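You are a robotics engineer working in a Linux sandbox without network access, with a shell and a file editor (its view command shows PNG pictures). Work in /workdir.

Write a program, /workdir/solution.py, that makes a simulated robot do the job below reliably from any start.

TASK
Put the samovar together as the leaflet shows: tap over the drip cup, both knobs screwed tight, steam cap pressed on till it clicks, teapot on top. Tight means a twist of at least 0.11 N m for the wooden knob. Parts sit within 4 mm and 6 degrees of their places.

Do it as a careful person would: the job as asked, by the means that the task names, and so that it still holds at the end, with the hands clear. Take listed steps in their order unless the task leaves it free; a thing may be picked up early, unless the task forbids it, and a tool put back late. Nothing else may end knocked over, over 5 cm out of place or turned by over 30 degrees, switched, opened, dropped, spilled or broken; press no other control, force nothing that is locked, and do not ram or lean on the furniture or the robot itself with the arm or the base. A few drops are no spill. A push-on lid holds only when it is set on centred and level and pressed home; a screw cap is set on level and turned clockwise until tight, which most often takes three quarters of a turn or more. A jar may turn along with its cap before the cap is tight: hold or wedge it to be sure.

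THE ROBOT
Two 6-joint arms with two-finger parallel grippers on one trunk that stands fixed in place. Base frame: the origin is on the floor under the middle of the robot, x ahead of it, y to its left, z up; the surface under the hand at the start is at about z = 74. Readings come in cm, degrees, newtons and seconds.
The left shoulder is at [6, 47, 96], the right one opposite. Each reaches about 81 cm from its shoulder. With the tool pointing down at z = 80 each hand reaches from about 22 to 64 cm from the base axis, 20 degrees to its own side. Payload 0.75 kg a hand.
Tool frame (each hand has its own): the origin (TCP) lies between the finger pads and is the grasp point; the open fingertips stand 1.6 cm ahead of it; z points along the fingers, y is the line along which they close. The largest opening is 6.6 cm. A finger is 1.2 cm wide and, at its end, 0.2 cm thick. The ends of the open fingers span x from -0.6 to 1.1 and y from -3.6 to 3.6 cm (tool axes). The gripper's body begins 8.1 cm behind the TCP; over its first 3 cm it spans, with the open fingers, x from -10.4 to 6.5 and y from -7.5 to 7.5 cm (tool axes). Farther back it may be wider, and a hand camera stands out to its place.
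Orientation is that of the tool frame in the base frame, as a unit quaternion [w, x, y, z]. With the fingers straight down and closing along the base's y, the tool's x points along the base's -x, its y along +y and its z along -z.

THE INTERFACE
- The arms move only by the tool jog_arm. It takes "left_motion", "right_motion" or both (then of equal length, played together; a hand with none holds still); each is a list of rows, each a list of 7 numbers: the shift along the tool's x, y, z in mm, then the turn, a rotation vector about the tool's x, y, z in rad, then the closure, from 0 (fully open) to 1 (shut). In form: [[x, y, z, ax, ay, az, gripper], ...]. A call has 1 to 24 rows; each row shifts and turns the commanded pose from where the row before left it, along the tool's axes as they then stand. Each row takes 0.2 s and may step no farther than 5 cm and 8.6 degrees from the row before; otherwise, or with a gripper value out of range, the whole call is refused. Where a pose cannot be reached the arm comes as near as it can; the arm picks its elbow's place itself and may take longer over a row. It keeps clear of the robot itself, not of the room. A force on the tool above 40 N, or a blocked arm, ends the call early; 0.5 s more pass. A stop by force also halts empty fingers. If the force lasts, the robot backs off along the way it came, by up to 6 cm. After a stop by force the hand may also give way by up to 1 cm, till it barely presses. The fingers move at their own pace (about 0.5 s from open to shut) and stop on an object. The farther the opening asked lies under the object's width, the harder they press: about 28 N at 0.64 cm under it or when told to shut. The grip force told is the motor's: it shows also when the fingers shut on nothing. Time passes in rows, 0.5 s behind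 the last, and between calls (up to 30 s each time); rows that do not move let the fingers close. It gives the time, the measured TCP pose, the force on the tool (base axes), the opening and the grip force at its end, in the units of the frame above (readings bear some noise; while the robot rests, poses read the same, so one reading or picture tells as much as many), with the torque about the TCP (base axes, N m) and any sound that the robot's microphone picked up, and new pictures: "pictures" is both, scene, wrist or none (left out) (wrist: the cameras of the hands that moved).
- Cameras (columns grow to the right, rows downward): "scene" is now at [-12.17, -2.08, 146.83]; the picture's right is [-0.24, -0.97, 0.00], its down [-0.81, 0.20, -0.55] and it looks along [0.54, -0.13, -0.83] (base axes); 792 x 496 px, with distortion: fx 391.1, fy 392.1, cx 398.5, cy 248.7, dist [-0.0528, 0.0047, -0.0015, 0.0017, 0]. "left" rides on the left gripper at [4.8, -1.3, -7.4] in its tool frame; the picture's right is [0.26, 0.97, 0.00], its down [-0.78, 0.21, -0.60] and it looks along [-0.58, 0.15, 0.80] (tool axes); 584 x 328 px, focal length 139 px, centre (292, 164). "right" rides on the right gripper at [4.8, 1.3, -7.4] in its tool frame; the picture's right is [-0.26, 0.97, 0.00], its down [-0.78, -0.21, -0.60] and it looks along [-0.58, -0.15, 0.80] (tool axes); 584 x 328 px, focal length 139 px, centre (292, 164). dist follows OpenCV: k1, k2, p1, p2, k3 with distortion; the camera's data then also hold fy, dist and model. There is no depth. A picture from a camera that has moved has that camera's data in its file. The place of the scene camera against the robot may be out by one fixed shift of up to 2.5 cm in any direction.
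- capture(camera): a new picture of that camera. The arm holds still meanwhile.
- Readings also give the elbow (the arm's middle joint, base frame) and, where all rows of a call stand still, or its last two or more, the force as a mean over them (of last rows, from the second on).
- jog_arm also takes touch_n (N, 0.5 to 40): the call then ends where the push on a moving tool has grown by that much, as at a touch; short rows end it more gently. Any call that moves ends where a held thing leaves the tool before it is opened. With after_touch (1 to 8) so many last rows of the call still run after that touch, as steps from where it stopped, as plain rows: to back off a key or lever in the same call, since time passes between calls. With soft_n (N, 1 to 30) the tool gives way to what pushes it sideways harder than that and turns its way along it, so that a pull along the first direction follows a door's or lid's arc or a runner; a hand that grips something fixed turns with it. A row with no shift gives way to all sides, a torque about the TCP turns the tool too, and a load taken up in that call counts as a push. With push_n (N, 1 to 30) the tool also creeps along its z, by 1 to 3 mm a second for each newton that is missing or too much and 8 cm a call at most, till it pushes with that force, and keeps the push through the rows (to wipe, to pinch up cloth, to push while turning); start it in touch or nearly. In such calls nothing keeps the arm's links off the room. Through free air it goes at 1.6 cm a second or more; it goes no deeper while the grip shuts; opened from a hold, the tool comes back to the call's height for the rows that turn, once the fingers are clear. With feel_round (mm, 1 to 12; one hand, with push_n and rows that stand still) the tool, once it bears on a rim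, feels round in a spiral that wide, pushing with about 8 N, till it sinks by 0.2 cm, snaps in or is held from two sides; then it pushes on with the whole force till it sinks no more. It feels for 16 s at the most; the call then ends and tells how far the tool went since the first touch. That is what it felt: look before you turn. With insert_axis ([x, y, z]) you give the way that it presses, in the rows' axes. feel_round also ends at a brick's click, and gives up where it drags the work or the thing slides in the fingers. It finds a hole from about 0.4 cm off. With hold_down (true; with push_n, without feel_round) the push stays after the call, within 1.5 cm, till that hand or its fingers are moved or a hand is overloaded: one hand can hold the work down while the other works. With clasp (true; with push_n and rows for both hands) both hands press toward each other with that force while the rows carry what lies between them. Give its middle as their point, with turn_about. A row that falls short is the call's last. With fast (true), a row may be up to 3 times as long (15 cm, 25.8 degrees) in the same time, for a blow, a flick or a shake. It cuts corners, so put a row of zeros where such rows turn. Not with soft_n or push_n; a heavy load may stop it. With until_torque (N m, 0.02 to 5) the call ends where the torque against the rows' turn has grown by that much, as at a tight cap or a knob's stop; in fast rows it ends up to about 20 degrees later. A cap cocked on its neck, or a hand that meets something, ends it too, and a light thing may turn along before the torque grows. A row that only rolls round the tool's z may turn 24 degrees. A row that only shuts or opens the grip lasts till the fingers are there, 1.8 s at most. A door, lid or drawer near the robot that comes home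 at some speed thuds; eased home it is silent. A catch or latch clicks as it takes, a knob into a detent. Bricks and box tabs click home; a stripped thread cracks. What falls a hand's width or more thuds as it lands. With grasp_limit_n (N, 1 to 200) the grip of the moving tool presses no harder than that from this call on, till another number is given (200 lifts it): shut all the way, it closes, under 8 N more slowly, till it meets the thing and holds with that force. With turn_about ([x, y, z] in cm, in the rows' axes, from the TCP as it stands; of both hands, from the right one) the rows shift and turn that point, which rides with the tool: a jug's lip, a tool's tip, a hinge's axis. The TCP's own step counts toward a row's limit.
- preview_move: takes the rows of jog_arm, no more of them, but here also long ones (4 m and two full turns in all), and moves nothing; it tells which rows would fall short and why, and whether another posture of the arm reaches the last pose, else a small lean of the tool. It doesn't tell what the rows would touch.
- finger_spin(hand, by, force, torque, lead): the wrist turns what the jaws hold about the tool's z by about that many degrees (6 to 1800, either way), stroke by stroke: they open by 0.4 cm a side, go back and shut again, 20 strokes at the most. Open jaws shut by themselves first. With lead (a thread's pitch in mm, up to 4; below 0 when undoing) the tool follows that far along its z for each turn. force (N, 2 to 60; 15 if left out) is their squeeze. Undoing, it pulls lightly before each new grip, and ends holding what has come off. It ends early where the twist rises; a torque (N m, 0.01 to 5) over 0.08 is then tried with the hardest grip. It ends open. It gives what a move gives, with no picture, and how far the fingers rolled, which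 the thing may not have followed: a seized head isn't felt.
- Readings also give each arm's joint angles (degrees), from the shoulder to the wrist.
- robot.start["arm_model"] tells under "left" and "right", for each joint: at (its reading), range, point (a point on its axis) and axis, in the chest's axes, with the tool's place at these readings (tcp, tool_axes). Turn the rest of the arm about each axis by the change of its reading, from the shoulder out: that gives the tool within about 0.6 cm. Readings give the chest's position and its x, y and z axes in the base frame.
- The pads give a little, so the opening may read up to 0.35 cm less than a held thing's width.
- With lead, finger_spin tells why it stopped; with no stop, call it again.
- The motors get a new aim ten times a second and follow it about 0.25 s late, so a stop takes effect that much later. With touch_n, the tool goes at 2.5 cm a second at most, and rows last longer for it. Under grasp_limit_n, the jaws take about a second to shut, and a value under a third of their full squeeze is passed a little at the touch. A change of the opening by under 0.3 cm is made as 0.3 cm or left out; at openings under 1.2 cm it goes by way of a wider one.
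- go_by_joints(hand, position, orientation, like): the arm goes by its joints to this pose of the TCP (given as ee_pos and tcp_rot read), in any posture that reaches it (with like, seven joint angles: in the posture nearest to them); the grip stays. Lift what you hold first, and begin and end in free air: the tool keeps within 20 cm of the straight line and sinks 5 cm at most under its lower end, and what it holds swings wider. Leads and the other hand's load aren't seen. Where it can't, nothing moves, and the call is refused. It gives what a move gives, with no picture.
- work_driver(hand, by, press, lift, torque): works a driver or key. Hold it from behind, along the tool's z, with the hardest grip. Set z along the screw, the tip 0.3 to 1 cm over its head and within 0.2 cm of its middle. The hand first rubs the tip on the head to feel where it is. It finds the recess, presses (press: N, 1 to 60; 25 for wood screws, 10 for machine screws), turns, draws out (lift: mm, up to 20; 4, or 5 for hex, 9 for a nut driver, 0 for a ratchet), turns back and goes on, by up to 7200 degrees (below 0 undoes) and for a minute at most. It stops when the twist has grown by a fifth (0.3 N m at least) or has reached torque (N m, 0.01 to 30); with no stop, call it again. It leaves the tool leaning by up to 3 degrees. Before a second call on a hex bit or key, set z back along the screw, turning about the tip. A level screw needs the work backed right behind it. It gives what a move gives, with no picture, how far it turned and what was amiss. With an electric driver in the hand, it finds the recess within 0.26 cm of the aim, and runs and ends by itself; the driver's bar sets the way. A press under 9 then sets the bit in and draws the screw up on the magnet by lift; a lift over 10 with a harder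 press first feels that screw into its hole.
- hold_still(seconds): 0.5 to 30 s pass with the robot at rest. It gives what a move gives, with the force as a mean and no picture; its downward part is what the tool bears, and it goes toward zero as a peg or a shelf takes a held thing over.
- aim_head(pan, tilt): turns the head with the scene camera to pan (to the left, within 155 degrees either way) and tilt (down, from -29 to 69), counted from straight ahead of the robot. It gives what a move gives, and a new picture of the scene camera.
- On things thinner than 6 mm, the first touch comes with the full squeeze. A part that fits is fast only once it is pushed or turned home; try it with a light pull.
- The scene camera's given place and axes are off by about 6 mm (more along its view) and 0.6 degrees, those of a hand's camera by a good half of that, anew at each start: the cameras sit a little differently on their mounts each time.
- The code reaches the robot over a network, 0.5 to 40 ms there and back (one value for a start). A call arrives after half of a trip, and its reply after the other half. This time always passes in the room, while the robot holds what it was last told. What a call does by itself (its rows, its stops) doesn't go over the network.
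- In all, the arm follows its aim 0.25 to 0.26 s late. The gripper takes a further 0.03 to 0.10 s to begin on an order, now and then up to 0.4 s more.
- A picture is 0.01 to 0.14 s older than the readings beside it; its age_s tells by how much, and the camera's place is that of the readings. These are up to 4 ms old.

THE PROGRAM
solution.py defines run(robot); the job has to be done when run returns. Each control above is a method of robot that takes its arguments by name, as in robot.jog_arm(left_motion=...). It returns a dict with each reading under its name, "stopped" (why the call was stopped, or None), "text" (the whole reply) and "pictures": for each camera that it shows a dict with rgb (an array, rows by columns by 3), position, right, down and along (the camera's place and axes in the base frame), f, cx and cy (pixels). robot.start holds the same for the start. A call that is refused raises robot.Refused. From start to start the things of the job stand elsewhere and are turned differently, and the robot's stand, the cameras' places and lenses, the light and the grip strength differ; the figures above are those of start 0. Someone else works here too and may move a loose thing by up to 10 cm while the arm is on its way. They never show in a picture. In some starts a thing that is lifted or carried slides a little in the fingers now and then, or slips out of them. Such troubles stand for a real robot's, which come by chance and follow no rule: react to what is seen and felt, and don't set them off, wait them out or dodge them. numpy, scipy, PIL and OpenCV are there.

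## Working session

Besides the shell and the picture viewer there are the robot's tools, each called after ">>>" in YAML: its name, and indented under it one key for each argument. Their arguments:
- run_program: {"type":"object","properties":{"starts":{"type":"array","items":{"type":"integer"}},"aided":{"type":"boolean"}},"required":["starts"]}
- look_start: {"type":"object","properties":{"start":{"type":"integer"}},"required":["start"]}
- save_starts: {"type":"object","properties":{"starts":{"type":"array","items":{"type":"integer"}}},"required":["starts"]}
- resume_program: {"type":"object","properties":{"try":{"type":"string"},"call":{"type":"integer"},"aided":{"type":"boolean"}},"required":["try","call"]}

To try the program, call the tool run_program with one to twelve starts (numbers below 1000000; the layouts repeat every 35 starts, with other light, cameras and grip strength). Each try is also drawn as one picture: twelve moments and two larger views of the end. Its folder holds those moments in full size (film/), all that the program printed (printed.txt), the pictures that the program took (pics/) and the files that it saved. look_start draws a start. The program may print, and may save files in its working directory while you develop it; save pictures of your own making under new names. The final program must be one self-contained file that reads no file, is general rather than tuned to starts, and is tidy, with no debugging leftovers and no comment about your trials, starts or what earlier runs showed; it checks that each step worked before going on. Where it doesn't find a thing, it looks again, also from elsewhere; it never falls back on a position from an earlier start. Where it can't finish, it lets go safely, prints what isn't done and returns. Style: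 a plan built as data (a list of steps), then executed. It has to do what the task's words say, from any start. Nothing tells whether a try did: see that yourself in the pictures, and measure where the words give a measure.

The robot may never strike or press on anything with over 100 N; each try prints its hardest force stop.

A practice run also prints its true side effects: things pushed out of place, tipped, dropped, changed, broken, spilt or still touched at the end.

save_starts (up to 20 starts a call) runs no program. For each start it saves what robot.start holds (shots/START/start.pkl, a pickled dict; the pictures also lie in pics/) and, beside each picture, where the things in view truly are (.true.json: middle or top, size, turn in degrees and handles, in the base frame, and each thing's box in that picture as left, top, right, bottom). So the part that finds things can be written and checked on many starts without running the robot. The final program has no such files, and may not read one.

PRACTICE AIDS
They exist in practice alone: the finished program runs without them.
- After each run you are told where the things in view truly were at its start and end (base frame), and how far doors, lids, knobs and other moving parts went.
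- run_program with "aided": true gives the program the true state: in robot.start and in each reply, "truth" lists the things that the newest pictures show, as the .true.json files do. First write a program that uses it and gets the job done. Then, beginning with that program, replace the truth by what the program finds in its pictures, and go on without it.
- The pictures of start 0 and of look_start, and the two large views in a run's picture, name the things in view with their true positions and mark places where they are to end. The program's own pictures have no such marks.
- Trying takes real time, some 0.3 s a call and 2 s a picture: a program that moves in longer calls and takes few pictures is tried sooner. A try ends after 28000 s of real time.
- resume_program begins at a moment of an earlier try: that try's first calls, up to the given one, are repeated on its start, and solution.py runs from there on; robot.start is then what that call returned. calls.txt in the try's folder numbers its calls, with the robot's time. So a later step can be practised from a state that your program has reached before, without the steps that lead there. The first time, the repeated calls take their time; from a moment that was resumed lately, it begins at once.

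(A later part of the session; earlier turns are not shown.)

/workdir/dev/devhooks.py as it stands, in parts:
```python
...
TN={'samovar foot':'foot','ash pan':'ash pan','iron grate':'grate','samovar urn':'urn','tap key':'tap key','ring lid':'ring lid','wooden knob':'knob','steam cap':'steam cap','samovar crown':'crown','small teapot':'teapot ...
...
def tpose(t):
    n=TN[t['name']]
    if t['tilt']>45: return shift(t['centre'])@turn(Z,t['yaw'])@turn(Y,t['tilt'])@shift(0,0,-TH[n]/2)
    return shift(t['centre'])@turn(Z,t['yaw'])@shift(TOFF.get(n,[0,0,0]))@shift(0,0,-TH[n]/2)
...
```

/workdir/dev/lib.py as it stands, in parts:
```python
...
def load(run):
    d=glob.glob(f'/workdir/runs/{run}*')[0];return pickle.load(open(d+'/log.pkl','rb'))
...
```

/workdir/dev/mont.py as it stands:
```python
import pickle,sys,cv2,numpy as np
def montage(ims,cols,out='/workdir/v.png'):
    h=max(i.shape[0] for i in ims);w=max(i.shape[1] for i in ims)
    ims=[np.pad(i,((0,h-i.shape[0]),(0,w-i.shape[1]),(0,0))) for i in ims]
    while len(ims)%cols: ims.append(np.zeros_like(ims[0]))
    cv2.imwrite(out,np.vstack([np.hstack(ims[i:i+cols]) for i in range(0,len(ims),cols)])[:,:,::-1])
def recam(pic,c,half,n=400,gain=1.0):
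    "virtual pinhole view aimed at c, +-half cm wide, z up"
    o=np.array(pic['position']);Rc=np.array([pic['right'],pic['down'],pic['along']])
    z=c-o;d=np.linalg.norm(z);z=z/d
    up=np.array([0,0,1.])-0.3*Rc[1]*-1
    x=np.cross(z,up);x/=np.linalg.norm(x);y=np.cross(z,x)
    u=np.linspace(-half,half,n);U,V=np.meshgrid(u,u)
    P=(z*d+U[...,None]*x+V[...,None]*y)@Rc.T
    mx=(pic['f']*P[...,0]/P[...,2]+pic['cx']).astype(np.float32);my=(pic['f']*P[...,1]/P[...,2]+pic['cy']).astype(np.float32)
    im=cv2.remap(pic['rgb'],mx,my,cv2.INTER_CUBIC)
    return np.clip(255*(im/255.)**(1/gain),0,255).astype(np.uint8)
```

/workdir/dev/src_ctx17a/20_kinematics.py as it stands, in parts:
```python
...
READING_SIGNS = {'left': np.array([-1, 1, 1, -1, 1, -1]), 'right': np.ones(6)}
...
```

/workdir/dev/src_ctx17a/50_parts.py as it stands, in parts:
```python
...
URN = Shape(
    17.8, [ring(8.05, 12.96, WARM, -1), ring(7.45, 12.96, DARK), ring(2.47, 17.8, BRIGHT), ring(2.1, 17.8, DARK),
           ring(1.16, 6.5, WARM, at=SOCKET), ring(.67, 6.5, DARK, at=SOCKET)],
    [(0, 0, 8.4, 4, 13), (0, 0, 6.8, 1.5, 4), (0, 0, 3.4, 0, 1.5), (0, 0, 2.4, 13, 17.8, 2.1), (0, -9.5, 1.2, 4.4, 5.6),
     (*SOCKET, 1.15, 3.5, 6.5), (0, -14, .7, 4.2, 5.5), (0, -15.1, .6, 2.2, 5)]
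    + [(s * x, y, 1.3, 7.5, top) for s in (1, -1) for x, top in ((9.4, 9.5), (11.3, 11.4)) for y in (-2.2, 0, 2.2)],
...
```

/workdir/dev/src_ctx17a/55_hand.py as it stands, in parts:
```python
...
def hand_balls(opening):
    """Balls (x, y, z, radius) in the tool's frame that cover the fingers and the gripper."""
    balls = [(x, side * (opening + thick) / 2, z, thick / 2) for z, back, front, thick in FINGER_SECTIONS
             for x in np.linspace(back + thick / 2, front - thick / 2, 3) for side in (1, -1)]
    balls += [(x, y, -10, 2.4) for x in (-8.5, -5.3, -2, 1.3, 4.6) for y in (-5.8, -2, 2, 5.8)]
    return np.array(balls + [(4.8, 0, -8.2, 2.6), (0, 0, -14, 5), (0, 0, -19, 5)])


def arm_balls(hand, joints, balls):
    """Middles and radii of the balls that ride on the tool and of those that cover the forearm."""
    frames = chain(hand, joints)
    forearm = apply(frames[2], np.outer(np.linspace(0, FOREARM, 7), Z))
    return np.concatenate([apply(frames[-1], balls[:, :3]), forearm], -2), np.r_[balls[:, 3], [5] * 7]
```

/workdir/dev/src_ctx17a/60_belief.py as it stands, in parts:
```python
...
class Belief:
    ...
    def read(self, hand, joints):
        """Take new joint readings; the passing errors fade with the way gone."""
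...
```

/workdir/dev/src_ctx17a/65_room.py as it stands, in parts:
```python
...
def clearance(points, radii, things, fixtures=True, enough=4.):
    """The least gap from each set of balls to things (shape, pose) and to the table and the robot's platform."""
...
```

```bash
cd /workdir/dev; cat src/95_job.py src/75_grips.py src/78_plan.py; cat lib.py; cat tr.py
```

```text
# ---------------------------------------------------------------- the job

TRIES = 10
ELBOW_ROOM = Shape(20, [], [(0, 0, 13, 0, 20)])


class Builder(Worker):
    """Carries out the steps of the plan."""

    def unblock(self, name, plan, keep_clear, depth):
        """Move aside a part that leaves plan no room for this one. False: there is none."""
        other = self.blocker(name, plan) if depth < 2 else None
        if other:
            self.stage(other, keep_clear + [(ELBOW_ROOM, shift(self.belief.pose(name)[:2, 3], TABLE))], depth + 1)
        return bool(other)

    def stage(self, name, keep_clear, depth=0, insist=True):
        """Move a part till it can be taken straight to its seat when its turn comes; returns that last leg."""
        def plan(without=()):
            return self.next_leg(name, without, keep_clear)

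        for _ in range(6):
            if PARTS[name].shape is CAP and name in self.handled and not self.belief.parents[name]:
                self.inspect(name)
            leg = plan()
            if leg.final or np.isinf(leg.cost) and not insist:
                return leg
            if np.isfinite(leg.cost):
                self.carry(name, leg)
            elif not np.allclose(self.lifting_place(name), self.belief.pose(name)):
                self.slide(name, self.lifting_place(name), keep_clear, depth)
            elif not self.unblock(name, plan, keep_clear, depth):
                break
        raise Trouble(f'no way leads the {name} to its seat')

    def stage_all(self, name, path, keep_clear):
        """Clear a part's path, and make sure that it will put no other part out of reach."""
        for other in self.loose():
            pose = self.belief.pose(other)
            if other not in (name, 'foot'):
                in_the_way = gaps_to(name, path, [(PARTS[other].shape, pose)]).min() < 1.2
                self.stage(other, keep_clear, insist=in_the_way or name != 'foot')

    def slide(self, name, goal, keep_clear=(), depth=0):
        def plan(without=()):
            return self.slide_leg(name, goal, without)

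        path = slid(self.belief.pose(name), goal, np.linspace(0, 1, 16))
        keep_clear = list(keep_clear) + [(PARTS[name].shape, pose) for pose in path]
        if depth == 0:
            self.stage_all(name, path, keep_clear)
        for _ in range(4):
            leg = plan()
            if np.isfinite(leg.cost):
                say('SLIDE', name, leg.hand, f'cost {leg.cost:.1f}', leg.final, self.belief.pose(name)[:3, 3], f'yaw {heading(self.belief.pose(name)[:3, 0]):.0f} ->', leg.goal[:3, 3], f'yaw {heading(leg.goal[:3, 0]):.0f} tilt {180 - lean(leg.goal @ leg.grip):.0f}')  #dev
                return self.drag(name, leg)
            if not self.unblock(name, plan, keep_clear, depth):
                break
        raise Trouble(f'no room to take hold of the {name}')

    def set_up(self, name):
        """Slide the foot till it stands where both hands can build on it."""
        for _ in range(7):
            if not self.choose_site():
                return self.done.append(name)
            self.slide(name, self.site)
        raise Trouble(f'the {name} does not follow')

    def bring(self, name):
        if name in self.twins and PARTS[name].turns == ONE_WAY:
            self.overlook()
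        if name == 'urn':
            self.stage_all(name, self.seat(name)[None], [])
        on_its_stud = STEPS[name].finish == 'screw' and self.belief.parents[name] == STEPS[name].onto
        (self.screw_on if on_its_stud else self.carry)(name, self.stage(name, []))

    def seated(self, name, strictness):
        """Whether a part is down on its seat, however it is turned."""
        step = STEPS[name]
        if self.belief.parents[name] != step.onto or step.finish in ('screw', 'press'):
            return name in self.fastened
        unsure = PARTS[name].turns == ONE_WAY and self.belief.turn_doubt(name, step.onto) > 1.3
        say('  yaw doubt', name, self.belief.turn_doubt(name, step.onto))  #dev
        if step.finish == 'centre' or unsure:
            self.overlook()
        offset = inv(self.seat(name)) @ self.belief.pose(name)
        say('  misfit', name, between(np.eye(4), offset) * [1, 1, 1, 57, 57, 57], true_gap(self, name))  #dev
        if (offset[2, 3] > .45 or lean(offset) > 4.5 or norm(offset[:2, 3]) > 1.2) and not self.belief.riders(name):
            return False
        self.rest_on_seat(name)
        aside = norm((self.belief.pose(name) - self.seat(name))[:2, 3])
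        say('  aside', aside)  #dev
        return step.finish != 'centre' or aside < .4 * max(strictness, .6) or bool(self.belief.riders(name))

    def turned(self, name):
        """A part's turn against the samovar, whose heading lies between those of its foot and its urn."""
        part, urn = (turn_from(self.belief.pose('foot'), self.belief.pose(each)) for each in (name, 'urn'))
        return part - .67 * urn * ('urn' in self.done)

    def askew(self, name):
        """By how many degrees a seated part is turned from how it ought to be."""
        turns = PARTS[name].turns
        return 0 if turns == ANY_TURN else min(wrap(self.turned(name) - np.array(turns)), key=abs)

    def put(self, name):
        """Bring a part to its seat, and set it right there, to within a share of what the task allows. False: it was so."""
        self.done = [other for other in self.done if other != name]
        for count, strictness in enumerate((.5, .5, .65, .8, 1)):
            if not self.seated(name, strictness):
                self.bring(name)
            elif abs(self.askew(name)) > 6 * strictness or name in self.shaken:
                self.slide(name, self.belief.pose(name) @ turn(Z, -self.askew(name)), depth=2)
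            else:
                if PARTS[name].turns == ANY_TURN:
                    self.belief.offsets[name] = self.belief.offsets[name] @ turn(Z, -self.turned(name))
                self.done.append(name)
                return count > 0
        raise Trouble(f'the {name} does not sit well')

    def do(self, step):
        if self.missing():
            self.survey()
        if self.foot_astray():
            self.done.remove('foot')
        if 'foot' not in self.done:
            self.set_up('foot')
        if step.onto:
            self.put(step.part)
        for _ in range(4):
            if not any([self.put(name) for name in step.disturbs]):
                return
        raise Trouble('setting one part right keeps turning another')

    def attempt(self, step):
        """Carry out a step, mending what goes wrong on the way. False: it can't be done."""
        for tries in range(TRIES):
            try:
                if tries:
                    self.recover()
                if tries % 3 == 2:
                    self.overlook()
                checkpoint(self, step)  #dev
                self.do(step)
                return True
            except Trouble as trouble:
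                say('TROUBLE', trouble)  #dev
                print(f'{step.part}: {trouble}')
        return False

    def withdraw(self):
        """End with both hands empty and parked; what can't be put aside is lowered till it touches, and let go."""
        for tries in range(TRIES):
            try:
                if self.held and tries > 2:
                    (name, leg), self.held = self.held, None
                    self.arms[leg.hand].dip(self.belief.pose(name)[2, 3] - TABLE)
                self.recover()
                for hand in HANDS:
                    self.park(hand)
                return
            except Trouble as trouble:
                print(f'withdrawing: {trouble}')


def run(robot):
    builder = Builder(robot)
    builder.wake()
    for step in PLAN:
        if not builder.attempt(step):
            break
    builder.withdraw()
    undone = builder.loose()
    print('Not done: ' + ', '.join(undone) if undone else 'The samovar is put together.')
# ---------------------------------------------------------------- grips

Grips = namedtuple('Grips', 'tools width opening rise load drawback')
ANY_TURN, ONE_WAY, UPRIGHT = tuple(range(0, 360, 15)), (0,), shift(0, 0, TABLE)
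FLATS = ANY_TURN[1::2]  # the round parts have twelve sides, and keep their turn only in a grip on two of these
NO_LIFTING = 99.  # the load of a grip that serves only to slide or turn a part
# turns: those that leave the part as it was; rests: the ways in which it may be laid out; falls: those in which it may land
Part = namedtuple('Part', 'shape tone turns grips rests falls', defaults=[[UPRIGHT], []])


def grips(shape, places, width, opening, azimuths=ONE_WAY, tilts=(0, 10, 20, 30, 40, 48, 54), load=0., pad=PAD, drawback=0., headroom=3.5):
    """Tool poses in a part's frame that put the pads on both sides of a place, along its y, and clear the part."""
    tilts = sorted({sign * tilt for tilt in tilts for sign in (1, -1)})
    tools = np.array([turn(Z, azimuth) @ place @ turn(Y, tilt) @ DOWN @ shift(-pad)
                      for place in places for azimuth in azimuths for tilt in tilts])
    balls = hand_balls(opening)
    tools = tools[clearance(apply(tools, balls[:, :3]), balls[:, 3], [(shape, np.eye(4))], False) > .02]
    return Grips(tools, width, opening, shape.height - places[0][2, 3] + headroom, load, drawback)


def across(shape, z, width, opening, **options):
    return grips(shape, [shift(0, 0, z)], width, opening, **options)


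def on_wall(shape, radius, z, width, opening, **options):
    return grips(shape, [shift(0, radius, z), shift(0, -radius, z)], width, opening, **options)


def by_ends(shape, length, opening, **options):
    return grips(shape, shift(0, 0, length / 2) @ turn(X, (90, -90)), length, opening, tilts=(0,), **options)


def lying(height, axis, tilt):
    return shift(0, 0, TABLE + height) @ turn(axis, tilt)


ALL_ROUND = (0, 15, 35, 45, 55, 70, 90, 110, 125, 135, 143)
KNOB_PART = Part(KNOB, 'brown', ANY_TURN, [
    across(KNOB, 2.3, 2.5, 4.4, tilts=ALL_ROUND, pad=PAD * Z), by_ends(KNOB, 3.6, 5.4, pad=.9 * Z)],
    rests=[UPRIGHT, lying(1.26, Y, 92)])
KEY_BY_FACES = across(KEY, 4.6, .54, 3., tilts=(0, 10, 20, 30, 40, 48, 54, 75))
KEY_PART = Part(KEY, 'brass', (0, 180), [
    KEY_BY_FACES, across(KEY, 4.5, 3.2, 5., azimuths=(90,), tilts=(48, 54, 100), pad=np.array([.3, 0, 1.25]), drawback=4.)],
    falls=[lying(1.35, X, 99.5), lying(.44, Y, 75)])
CAP_PART = Part(CAP, 'brass', ANY_TURN, [
    across(CAP, 1.2, 1.9, 3.8, tilts=(0, 10, 20, 30, 40, 48, 54, 70, 90, 110, 135)),
    by_ends(CAP, 2.1, 3.8, pad=np.array([.15, 0, 1.]), drawback=2.)],
    falls=[lying(.94, Y, 89), lying(1.79, Y, 135.5)])
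PARTS = {
    'leaflet': Part(LEAFLET, 'white', ONE_WAY, []),
    'urn': Part(URN, 'brass', ONE_WAY, [across(URN, 15.8, 4.8, WIDEST, azimuths=FLATS, load=6.8),
                                        across(URN, 17.2, 4.8, WIDEST, azimuths=FLATS, tilts=(0, 15, 30), load=NO_LIFTING)]),
    'foot': Part(FOOT, 'brass', ONE_WAY, [on_wall(FOOT, 3.9, 5.1, .6, 2.6, azimuths=FLATS, load=3.),
                                          on_wall(FOOT, 3.9, 5.8, .6, 2.6, azimuths=FLATS, load=3., drawback=2.),
                                          grips(FOOT, shift(CUP, 2.5) @ turn(Z, FLATS), 5.2, WIDEST, load=1., drawback=5.5)]),
    'ring lid': Part(LID, 'brass', ONE_WAY, [across(LID, 2.25, 5.8, WIDEST, azimuths=FLATS, load=2., headroom=5.)]),
    'teapot': Part(TEAPOT, 'white', ONE_WAY, [across(TEAPOT, 7.8, 5.45, WIDEST, azimuths=FLATS, load=1.5)]),
    'crown': Part(CROWN, 'brass', ANY_TURN, [on_wall(CROWN, 4.15, 4.3, .25, 2., load=.8)]),
    'key block': Part(BLOCK, 'wood', (0, 180), []),
    'grate': Part(GRATE, 'black', ANY_TURN, [across(GRATE, 1.7, 1.2, 3., load=.8)]),
    'teapot lid': Part(TEAPOT_LID, 'white', ANY_TURN, [across(TEAPOT_LID, 2.5, 1.56, 3.4)]),
    'ash pan': Part(PAN, 'steel', ANY_TURN, [across(PAN, 1.4, 1.1, 2.4, tilts=(0, 8, 16)), across(PAN, 1.3, 5.2, WIDEST)]),
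    'tap key': KEY_PART,
    'first knob': KNOB_PART,
    'second knob': KNOB_PART,
    'steam cap': CAP_PART,
}
# ---------------------------------------------------------------- the plan
# Each step: a part, what it goes onto, its seat there, how deep it sinks from the first touch
# to the seat, how it is left there, and the parts that this may shift, which are checked again afterwards.

Step = namedtuple('Step', 'part onto seat depth finish disturbs', defaults=[()])
BODY = ('urn', 'ring lid')

PLAN = [
    Step('foot', None, (0, 0, 0), 0., 'slide'),
    Step('ash pan', 'foot', (0, 0, 2.2), 4., 'rest'),
    Step('grate', 'foot', (0, 0, 4.4), 1.8, 'rest'),
    Step('urn', 'foot', (0, 0, 5.4), .8, 'rest'),
    Step('tap key', 'urn', (*SOCKET, 4.15), 2.35, 'drop'),
    Step('ring lid', 'urn', (0, 0, 12.4), 5., 'rest', BODY),
    Step('first knob', 'ring lid', (*STUDS[0], 1.), .8, 'screw', BODY),
    Step('second knob', 'ring lid', (*STUDS[1], 1.), .8, 'screw', BODY),
    Step('steam cap', 'ring lid', (*NIPPLE, 1.), .85, 'press', (*BODY, 'tap key')),
    Step('crown', 'ring lid', (0, 0, 3.4), 2., 'rest'),
    Step('teapot', 'crown', (0, 0, 3.19), 1.3, 'centre'),
    Step('teapot lid', 'teapot', (0, 0, 7.3), .6, 'rest', ('teapot',)),
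]
STEPS = {step.part: step for step in PLAN}
import glob,sys
for f in sorted(glob.glob('/workdir/dev/src/*.py'))+['/workdir/dev/devhooks.py']: exec(compile(open(f).read(),f,'exec'))
from mont import montage
def say(*a): pass
SH={n:(KNOB if n=='knob' else PARTS[n].shape) for n in TN.values()}
def load(run):
    d=glob.glob(f'/workdir/runs/{run}*')[0];return pickle.load(open(d+'/log.pkl','rb'))
def mask(p,tool,w):
    for hull, side in itertools.product(FINGER_HULLS, (1, -1)):
        c=apply(tool,(np.array(hull)+Y*w/2)*[1,side,1]);cv2.fillConvexPoly(p.free,cv2.convexHull(np.clip(p.project(c),-3e3,3e3).astype(np.int32)),0)
    p.free=cv2.erode(p.free,np.ones((5,5)));p.free[285:]=0
def truecam(r,h,P0,mount,skip=()):
    p=Picture(r['pictures'][h],P0.copy());mask(p,P0@inv(mount),r[h+'_width'])
    A=[(SH[TN[t['name']]],tpose(t),t) for t in r['truth'] if t['name'] in TN]
    T=[(s,g) for s,g,t in A if t['tilt'] in (0,92) and norm(g[:3,3]-P0[:3,3])<60 and TN[t['name']] not in skip]
    def marks():
        L=[placed_marks(p,s,g,[(a,b) for a,b,_ in A if b is not g]) for s,g in T];return [np.concatenate(x) for x in zip(*L)]
    if not T or len(marks()[0])<60: return None
    for reach,blur in ((9,2.5),(7,2.),(5,1.5),(4,1.5),(3,1.),(2,.7),(1.5,.7),(1.5,.7)):
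        P,px,nr,ti=marks();off,pl=edge_offsets(p,px,nr,ti,reach,blur);J=-pixel_slopes(p,P,nr,p.pose[:3,3]);e=off*.4
        for _ in range(5):
            w=pl/(1+(e/(.3*reach))**2)**2;H=J.T*w@J+np.diag([1,1,1,300,300,300]);d=np.linalg.solve(H,J.T*w@off);e=off-J@d
        p.pose=nudge(p.pose,d)
    return p.pose,(pl*np.exp(-(e/.8)**2)).mean(),len(P),H
def mounts(LOGV,start):
    r=pickle.load(open(f'/workdir/shots/{start%35}/start.pkl','rb'))
    M={}
    for i,name,camera,cp,pose,_,_,_ in LOGV:
        if name in HANDS: M[name]=inv(pose)@cp
    return M
# tr.py RUN a b hand name...: true poses call by call
exec(open('lib.py').read())
L,V=load(sys.argv[1]);h=sys.argv[4]
for i in range(int(sys.argv[2]),int(sys.argv[3])+1):
    r=L[i-1][2];T=[t for t in r.get('truth',[]) if any(n in t['name'] for n in sys.argv[5:])]
    print(i,r[h+'_ee_pos'],r[h+'_contact_force'],r[h+'_width'],*[(t['centre'],t['tilt'],int(t['yaw'])) for t in T],r.get('heard') or '')
```

```bash
cd /workdir/dev; ls ../runs | grep 057; cat > c236.py <<'E'
exec(open('lib.py').read())
L,V=load('057_start236')
np.set_printoptions(precision=1,suppress=True,linewidth=200)
last=None
for i in range(70,104):
    n,kw,r=L[i-1][:3]
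    T=[t for t in r.get('truth',[]) if TN.get(t['name'])=='urn']
    if T: last=tpose(T[0])
    h='left'
    j=np.delete(np.array(r[h+'_joint angles']),2)*READING_SIGNS[h]
    j2=np.delete(np.array(r['right_joint angles']),2)*READING_SIGNS['right']
    g=clearance(*arm_balls(h,j,hand_balls(4)),[(URN,last)],False,30) if last is not None else None
    print(i,n,[k for k in kw if 'motion' in k or k in('camera','hand')],r[h+'_ee_pos'],j,r[h+'_contact_force'],g and round(g,1),[(t['centre'],t['tilt'],int(t['yaw'])) for t in T],r.get('heard') or '', r['stopped'] or '', list(r['pictures']))
E
python3 c236.py
```

```text
057_start236
057_start237
057_start247
057_start248
057_start249
057_start250
057_start251
057_start252
057_start253
057_start254
057_start255
057_start256Traceback (most recent call last):
  File "/workdir/dev/c236.py", line 13, in <module>
    print(i,n,[k for k in kw if 'motion' in k or k in('camera','hand')],r[h+'_ee_pos'],j,r[h+'_contact_force'],g and round(g,1),[(t['centre'],t['tilt'],int(t['yaw'])) for t in T],r.get('heard') or '', r['stopped'] or '', list(r['pictures']))
                          ^^
TypeError: 'NoneType' object is not iterable
```

```bash
cd /workdir/dev; cat devhooks.py | head -80; sed -i 's/for k in kw if/for k in (kw or []) if/' c236.py; python3 c236.py
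```

```text
import pickle,sys,traceback
np.set_printoptions(precision=2,suppress=True,linewidth=200)
LOG=[];VIEWS=[];TRUTH={}
TN={'samovar foot':'foot','ash pan':'ash pan','iron grate':'grate','samovar urn':'urn','tap key':'tap key','ring lid':'ring lid','wooden knob':'knob','steam cap':'steam cap','samovar crown':'crown','small teapot':'teapot','small teapot lid':'teapot lid','key block':'key block'}
TOFF={'foot':[0,5.9,0],'urn':[0,3.8,0],'teapot':[-.045,0,0]}
TH={'foot':6.2,'ash pan':2,'grate':2.8,'urn':17.8,'tap key':6.3,'ring lid':3.4,'knob':3.6,'steam cap':2.1,'crown':4.5,'teapot':7.9,'teapot lid':3.3,'key block':2.2}
def say(*a):
    with open('say.txt','a') as f: print(f'[{len(LOG)}]',*a,file=f)
def tpose(t):
    n=TN[t['name']]
    if t['tilt']>45: return shift(t['centre'])@turn(Z,t['yaw'])@turn(Y,t['tilt'])@shift(0,0,-TH[n]/2)
    return shift(t['centre'])@turn(Z,t['yaw'])@shift(TOFF.get(n,[0,0,0]))@shift(0,0,-TH[n]/2)
def record(rig,control,arguments):
    r=rig.reply;LOG.append((control,arguments if control!='jog_arm' else None,{**{k:v for k,v in r.items() if k!='arm_model'},'aims':{h:a.aim for h,a in getattr(rig,'arms',{}).items()}}))
    if r['stopped']: say('STOPPED',control,r['stopped'])
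    for l in r['text'].split('\n'):
        if 'sound' in l or 'hear' in l or 'microphone' in l: say('SOUND',l)
def record_shot(rig,shot):
    rig.reply={**rig.reply,**shot};record(rig,'capture',None)
def true_of(rig,name):
    n='knob' if 'knob' in name else name
    c=[t for t in rig.reply.get('truth',[]) if TN.get(t['name'])==n]
    if c: return min(c,key=lambda t:norm(tpose(t)[:3,3]-rig.belief.pose(name)[:3,3]))
def overlay(p,shape,pose,n=300,screens=()):
    half=max(shape.radius,shape.height/2)*1.15+.8
    c=pose[:3,3]+pose[:3,2]*shape.height*.6;o=p.pose[:3,3]
    z=unit(c-o);d=norm(c-o);x=unit(np.cross(p.pose[:3,1],z));y=np.cross(z,x)
    u=np.linspace(-half,half,n);U,V=np.meshgrid(u,u)
    im=cv2.remap(p.rgb,p.project(c+U[...,None]*x+V[...,None]*y).astype(np.float32),None,cv2.INTER_CUBIC)
    im=np.clip(255*(np.maximum(im,0)/255)**.75,0,255).astype(np.uint8)
    P,px,nr,ti=placed_marks(p,shape,pose,screens)
    if len(P):
        off,pl=edge_offsets(p,px,nr,ti,1.5,.7)
        for Q,a,b in zip(P-o,off,pl):
            uv=(np.array([Q@x,Q@y])/(Q@z)*d/half+1)*(n-1)/2
            cv2.circle(im,tuple(np.rint(np.clip(uv,-999,999)*4).astype(int)),5,(0,0,255) if b>.3 and abs(a)<.7 else (255,0,0),-1,cv2.LINE_AA,2)
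    return im
def trace_spot(rig,picture,camera,name,shape,screens,pose,step,share,seen,count,surprise,good):
    t=true_of(rig,name) if name not in HANDS else None
    d=norm(pose[:3,3]-picture.pose[:3,3])
    say('    spot',name.ljust(11),'ok ' if good else 'BAD',f'd{d:.0f} sh{share:.2f} n{seen}/{count} sur{surprise:.1f}',step[:3],np.degrees(step[3:]).round(1),'' if t is None else f"true-fit {tpose(t)[:3,3]-pose[:3,3]} yaw {wrap(t['yaw']-heading(pose[:3,0])):.0f} tilt {t['tilt']}")
    VIEWS.append((len(LOG),name,camera,picture.pose.copy(),pose.copy(),[(n,rig.belief.pose(n)) for n in rig.known if n!=name],good,share))
def dump():
    pickle.dump((LOG,VIEWS),open('log.pkl','wb'))
def true_gap(w,name):
    t=true_of(w,name)
    if not t: return ''
    return f"TRUE z {t['foot_top_z']} c {t['centre']} tilt {t['tilt']} yaw {t['yaw']} belief-err {w.belief.pose(name)[:3,3]-tpose(t)[:3,3]}"
def checkpoint(w,step):
    say('STEP',step.part,'t',w.reply['time'])
    st={k:v for k,v in w.__dict__.items() if k not in ('robot','arms','reply')}
    arms={h:{k:v for k,v in a.__dict__.items() if k not in ('call','belief')} for h,a in w.arms.items()}
    with open(f'ck{len(LOG)}.pkl','wb') as f: pickle.dump(({**st,'belief':w.belief.__dict__,'held':None},arms,step.part),f)
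def restore(robot,path):
    st,arms,part=pickle.loads(path);w=Builder.__new__(Builder);w.__dict__.update(st);w.belief=Belief.__new__(Belief);w.belief.__dict__.update(st['belief'])
    w.__dict__.setdefault('handled',set(PARTS));w.__dict__.setdefault('failed',[]);w.__dict__.setdefault('last_seats',{});w.__dict__.setdefault('shaken',set())
    w.robot,w.reply=robot,robot.start;w.arms={h:Arm(h,w.call,w.belief) for h in HANDS}
    for h in HANDS: w.arms[h].__dict__.update(arms[h])
    return w,part
70 jog_arm [] [33.25, 22.7, 79.09] [-41.3  22.5 115.8  -1.3  43.  -64. ] [-1.3, 2.2, 0.9] 6.5 [([52.8, 33.6, 82.9], 0, -93)]   []
71 jog_arm [] [37.47, 15.34, 84.69] [-44.3  27.   93.8  -2.3  59.4   2.3] [-0.5, 0.2, -1.3] 10.5 [([52.8, 33.6, 82.9], 0, -93)]   []
72 jog_arm [] [35.76, 9.84, 84.54] [-50.2  32.3  84.8  -3.   63.3  66.5] [-2.1, 2.9, -0.7] 13.7 [([52.8, 33.6, 82.9], 0, -93)]   []
73 jog_arm [] [31.12, 5.19, 98.28] [-57.8  27.4  65.8  -2.9  87.6 127.5] [1.5, -2.9, -0.3] 27.3 [([52.8, 33.6, 82.9], 0, -93)]   []
74 capture [] [31.12, 5.19, 98.28] [-57.8  27.4  65.8  -2.9  87.6 127.5] [1.5, -2.9, -0.3] 27.3 [([52.8, 33.6, 82.9], 0, -93)]   ['left']
75 jog_arm [] [37.39, 15.66, 87.78] [-56.4  27.9  90.3  27.8  71.2  69.3] [-2.1, 1.9, 0.3] 14.5 [([52.8, 33.6, 82.9], 0, -93)]   []
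76 jog_arm [] [44.07, 25.76, 87.99] [-44.3  51.6  61.2  38.1 112.9  45.1] [-3.6, 3.7, -0.1] 3.6 [([52.8, 33.6, 82.9], 0, -93)]   []
77 jog_arm [] [44.05, 25.76, 88.0] [-44.2  51.8  61.   38.2 113.3  45.1] [-3.9, 2.1, -0.5] 3.6 [([52.8, 33.6, 82.9], 0, -93)] thud  []
78 hold_still [] [44.05, 25.76, 88.0] [-44.2  51.8  61.   38.2 113.3  45.1] [-2.8, 3.6, 1.5] 3.6 [([52.8, 33.6, 82.9], 0, -93)]   []
79 capture [] [44.05, 25.76, 88.0] [-44.2  51.8  61.   38.2 113.3  45.1] [-2.8, 3.6, 1.5] 3.6 [([52.8, 33.6, 82.9], 0, -93)]   ['scene']
80 jog_arm [] [44.05, 25.76, 87.99] [-44.2  51.8  61.   38.2 113.2  45.1] [0.3, -0.3, 0.6] 3.5 [([52.8, 33.6, 82.9], 0, -93)]   []
81 jog_arm [] [39.56, 40.21, 103.22] [-22.1  10.9  86.3  19.2 105.7  22.4] [2.7, -1.7, -0.1] 14.9 [([52.8, 33.6, 82.9], 0, -93)]   []
82 jog_arm [] [26.01, 47.04, 109.03] [ -0.  -29.7 112.1   0.1  97.7  -0.2] [1.5, 0.3, 1.3] 30.0 [([52.8, 33.6, 82.9], 0, -93)]   []
83 capture [] [26.01, 47.04, 109.03] [ -0.  -29.7 112.1   0.1  97.7  -0.2] [1.5, 0.3, 1.3] 30.0 [([52.8, 33.6, 82.9], 0, -93)]   ['scene']
84 jog_arm [] [26.02, 47.04, 109.02] [ -0.  -29.7 112.1   0.1  97.7  -0.2] [1.5, 0.3, 2.0] 30.0 [([52.8, 33.6, 82.9], 0, -93)]   []
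85 jog_arm [] [44.89, 19.8, 80.98] [-37.6  32.9  92.1   8.   50.8 -59.2] [-1.6, 1.9, 1.0] 2.6 [([52.8, 33.6, 82.9], 0, -93)]   []
86 capture [] [44.89, 19.8, 80.98] [-37.6  32.9  92.1   8.   50.8 -59.2] [-1.6, 1.9, 1.0] 2.6 [([52.8, 33.6, 82.9], 0, -93)]   ['left']
87 jog_arm [] [44.89, 19.8, 80.98] [-37.6  32.9  92.1   8.   50.8 -59.2] [-2.5, 1.5, 0.2] 2.6 [([52.8, 33.6, 82.9], 0, -93)]   []
88 jog_arm [] [44.95, 19.64, 81.0] [-36.6  33.8  90.1   4.5  53.2   4. ] [-2.1, 0.7, 0.3] 3.6 [([52.8, 33.6, 82.9], 0, -93)]   []
89 jog_arm [] [44.91, 19.6, 81.04] [-35.6  34.9  87.7   1.3  56.6  67. ] [-3.0, 2.2, 0.7] 3.1 [([52.8, 33.6, 82.9], 0, -93)]   []
90 jog_arm [] [44.84, 19.37, 81.23] [-34.6  35.6  86.   -2.4  58.9 130.3] [-3.3, 1.2, 0.1] 2.3 [([52.8, 33.6, 82.9], 0, -93)]   []
91 capture [] [44.84, 19.37, 81.23] [-34.6  35.6  86.   -2.4  58.9 130.3] [-3.3, 1.2, 0.1] 2.3 [([52.8, 33.6, 82.9], 0, -93)]   ['left']
92 jog_arm [] [44.84, 19.37, 81.23] [-34.6  35.6  86.   -2.4  58.9 130.3] [-2.1, 2.2, -0.3] 2.3 [([52.8, 33.6, 82.9], 0, -93)]   []
93 jog_arm [] [44.95, 19.25, 81.19] [-34.6  36.1  85.2  -2.5  59.6  84.9] [-0.4, 0.7, 0.8] 2.8 [([52.8, 33.6, 82.9], 0, -93)]   []
94 capture [] [44.95, 19.25, 81.19] [-34.6  36.1  85.2  -2.5  59.6  84.9] [-0.4, 0.7, 0.8] 2.8 [([52.8, 33.6, 82.9], 0, -93)]   ['left']
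95 jog_arm [] [44.95, 19.25, 81.19] [-34.6  36.1  85.2  -2.5  59.6  84.9] [-1.0, 0.7, 0.4] 2.8 [([52.8, 33.6, 82.9], 0, -93)]   []
96 jog_arm [] [44.29, 19.48, 80.86] [-30.6  36.6  86.1 -13.8  60.9  35.2] [0.1, 0.4, 1.2] 0.3 [([52.8, 33.6, 82.9], 0, -93)]   []
97 jog_arm [] [44.31, 19.44, 81.13] [-26.5  37.2  86.7 -25.4  62.3 -14.7] [-0.3, -0.4, 0.5] -2.8 [([52.8, 33.6, 82.9], 0, -93)]   []
98 jog_arm [] [44.72, 18.52, 82.29] [-23.5  37.6  87.  -36.7  63.7 -64.2] [-1.0, -3.0, 5.8] -1.5 [([52.0, 41.2, 82.7], 15, -112)]   []
99 capture [] [44.72, 18.52, 82.29] [-23.5  37.6  87.  -36.7  63.7 -64.2] [-1.0, -3.0, 5.8] -1.5 [([52.0, 41.2, 82.7], 15, -112)]   ['left']
100 jog_arm [] [45.19, 20.05, 78.37] [-21.6  41.8  87.8 -37.6  60.4 -62.3] [-0.6, 0.7, 1.1] -3.3 [([51.5, 41.9, 82.0], 44, -104)]   []
101 capture [] [45.19, 20.05, 78.37] [-21.6  41.8  87.8 -37.6  60.4 -62.3] [-0.6, 0.7, 1.1] -3.2 [([51.6, 41.9, 82.0], 44, -105)]   ['left']
102 jog_arm [] [45.34, 19.9, 78.96] [-21.8  41.   87.8 -37.5  60.4 -62.6] [2.6, -0.6, -3.0] -3.2 [([51.5, 42.2, 81.8], 43, -104)]   []
103 jog_arm [] [45.15, 19.64, 78.87] [-22.2  41.   88.1 -37.5  60.  -62.8] [0.0, 0.1, 0.6] -3.2 [([51.5, 42.2, 81.8], 43, -104)]   []
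```

```bash
cd /workdir/dev; cat g.sh; ./g.sh 057_start236 78 104 'urn|cap' | cut -c1-220
```

```text
#!/bin/bash
# g.sh RUN a b [spot regex] [exclude regex]: compact log between calls a and b
f=$(ls -d /workdir/runs/$1*|head -1)/say.txt
awk -v a=$2 -v b=$3 -v sp="${4:-NOPE}" -v ex="${5:-inch|dip |pins|locate|  find|twin|TURN|sprang|  drag |opened|  width|SOUND|  press}" '{n=substr($1,2)+0} n>=a&&n<=b{ if ($2=="spot") {if ($0~sp) print} else if ($0!~ex) print}' $f | sed 's/\[ */[/g; s/  */ /g; s/ \]/]/g; s/true-fit/tf/; s/belief-err/be/; s/TRUE z \[[^]]*\]/T/' | cut -c1-${W:-175}
[83] turn urn True 0.3
[83] spot urn ok d105 sh0.76 n348/348 sur0.2 [-0.01 0.04 -0.02] [-0. -0.1 -0.] tf [-0.61 0.32 0.03] yaw 0 tilt 0
[83] turn teapot True -0.0
[83] turn ring lid True -0.3
[83] spot steam cap ok d93 sh0.92 n57/57 sur0.0 [-0.01 0.02 0.] [-0. 0. -1.4] tf [0.1 0.47 1.11] yaw -171 tilt 180
[86] spot steam cap ok d14 sh0.63 n51/51 sur0.4 [0. -0.02 0.16] [-0.2 -0.1 0.] tf [-0.34 0.27 1.89] yaw -154 tilt 180
[86] spot steam cap ok d14 sh0.64 n51/52 sur0.1 [-0.08 -0.02 0.06] [-0.1 -0. 0.] tf [-0.29 0.25 1.99] yaw -154 tilt 180
[86] inspected (0, 0, np.float64(0.83)) (89, -150, np.float64(0.56)) (89, -135, np.float64(0.56)) (89, -165, np.float64(0.56)) (89, 120, np.float64(0.53)) T c [44.3, 18.9, 75.
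[91] spot steam cap ok d13 sh0.67 n48/49 sur0.2 [0.02 0.03 0.11] [-0.1 -0. 1.3] tf [-0.69 0.13 0.15] yaw -177 tilt 180
[91] spot steam cap ok d15 sh0.66 n50/50 sur0.1 [0.17 0.04 0.05] [-0.1 0.1 0.] tf [-0.16 0.4 2.] yaw -154 tilt 180
[91] inspected (0, 0, np.float64(1.64)) (89, 135, np.float64(1.07)) (89, -150, np.float64(1.05)) (89, -165, np.float64(1.04)) (89, -75, np.float64(1.04)) T c [44.3, 18.9, 75.0
[94] spot steam cap ok d15 sh0.66 n49/49 sur0.3 [0. 0.03 0.14] [0. -0.2 -0.] tf [-0.2 0.44 1.91] yaw -154 tilt 180
[94] spot steam cap ok d15 sh0.59 n49/49 sur0.1 [0.02 0.06 0.05] [-0.2 0. 0.] tf [-0.19 0.42 2.] yaw -154 tilt 180
[94] inspected (0, 0, np.float64(2.43)) (89, 135, np.float64(1.59)) (89, -45, np.float64(1.48)) (89, -75, np.float64(1.46)) (89, -135, np.float64(1.45)) T c [44.3, 18.9, 75.0]
[99] spot steam cap ok d17 sh0.67 n46/47 sur0.4 [0.13 0.09 0.03] [0. -0. -0.] tf [-0.3 0.36 2.01] yaw -154 tilt 180
[101] spot steam cap ok d13 sh0.61 n46/46 sur0.6 [0.06 0.07 0.02] [-0. -0. 0.] tf [-0.32 0.29 2.03] yaw -154 tilt 180
```

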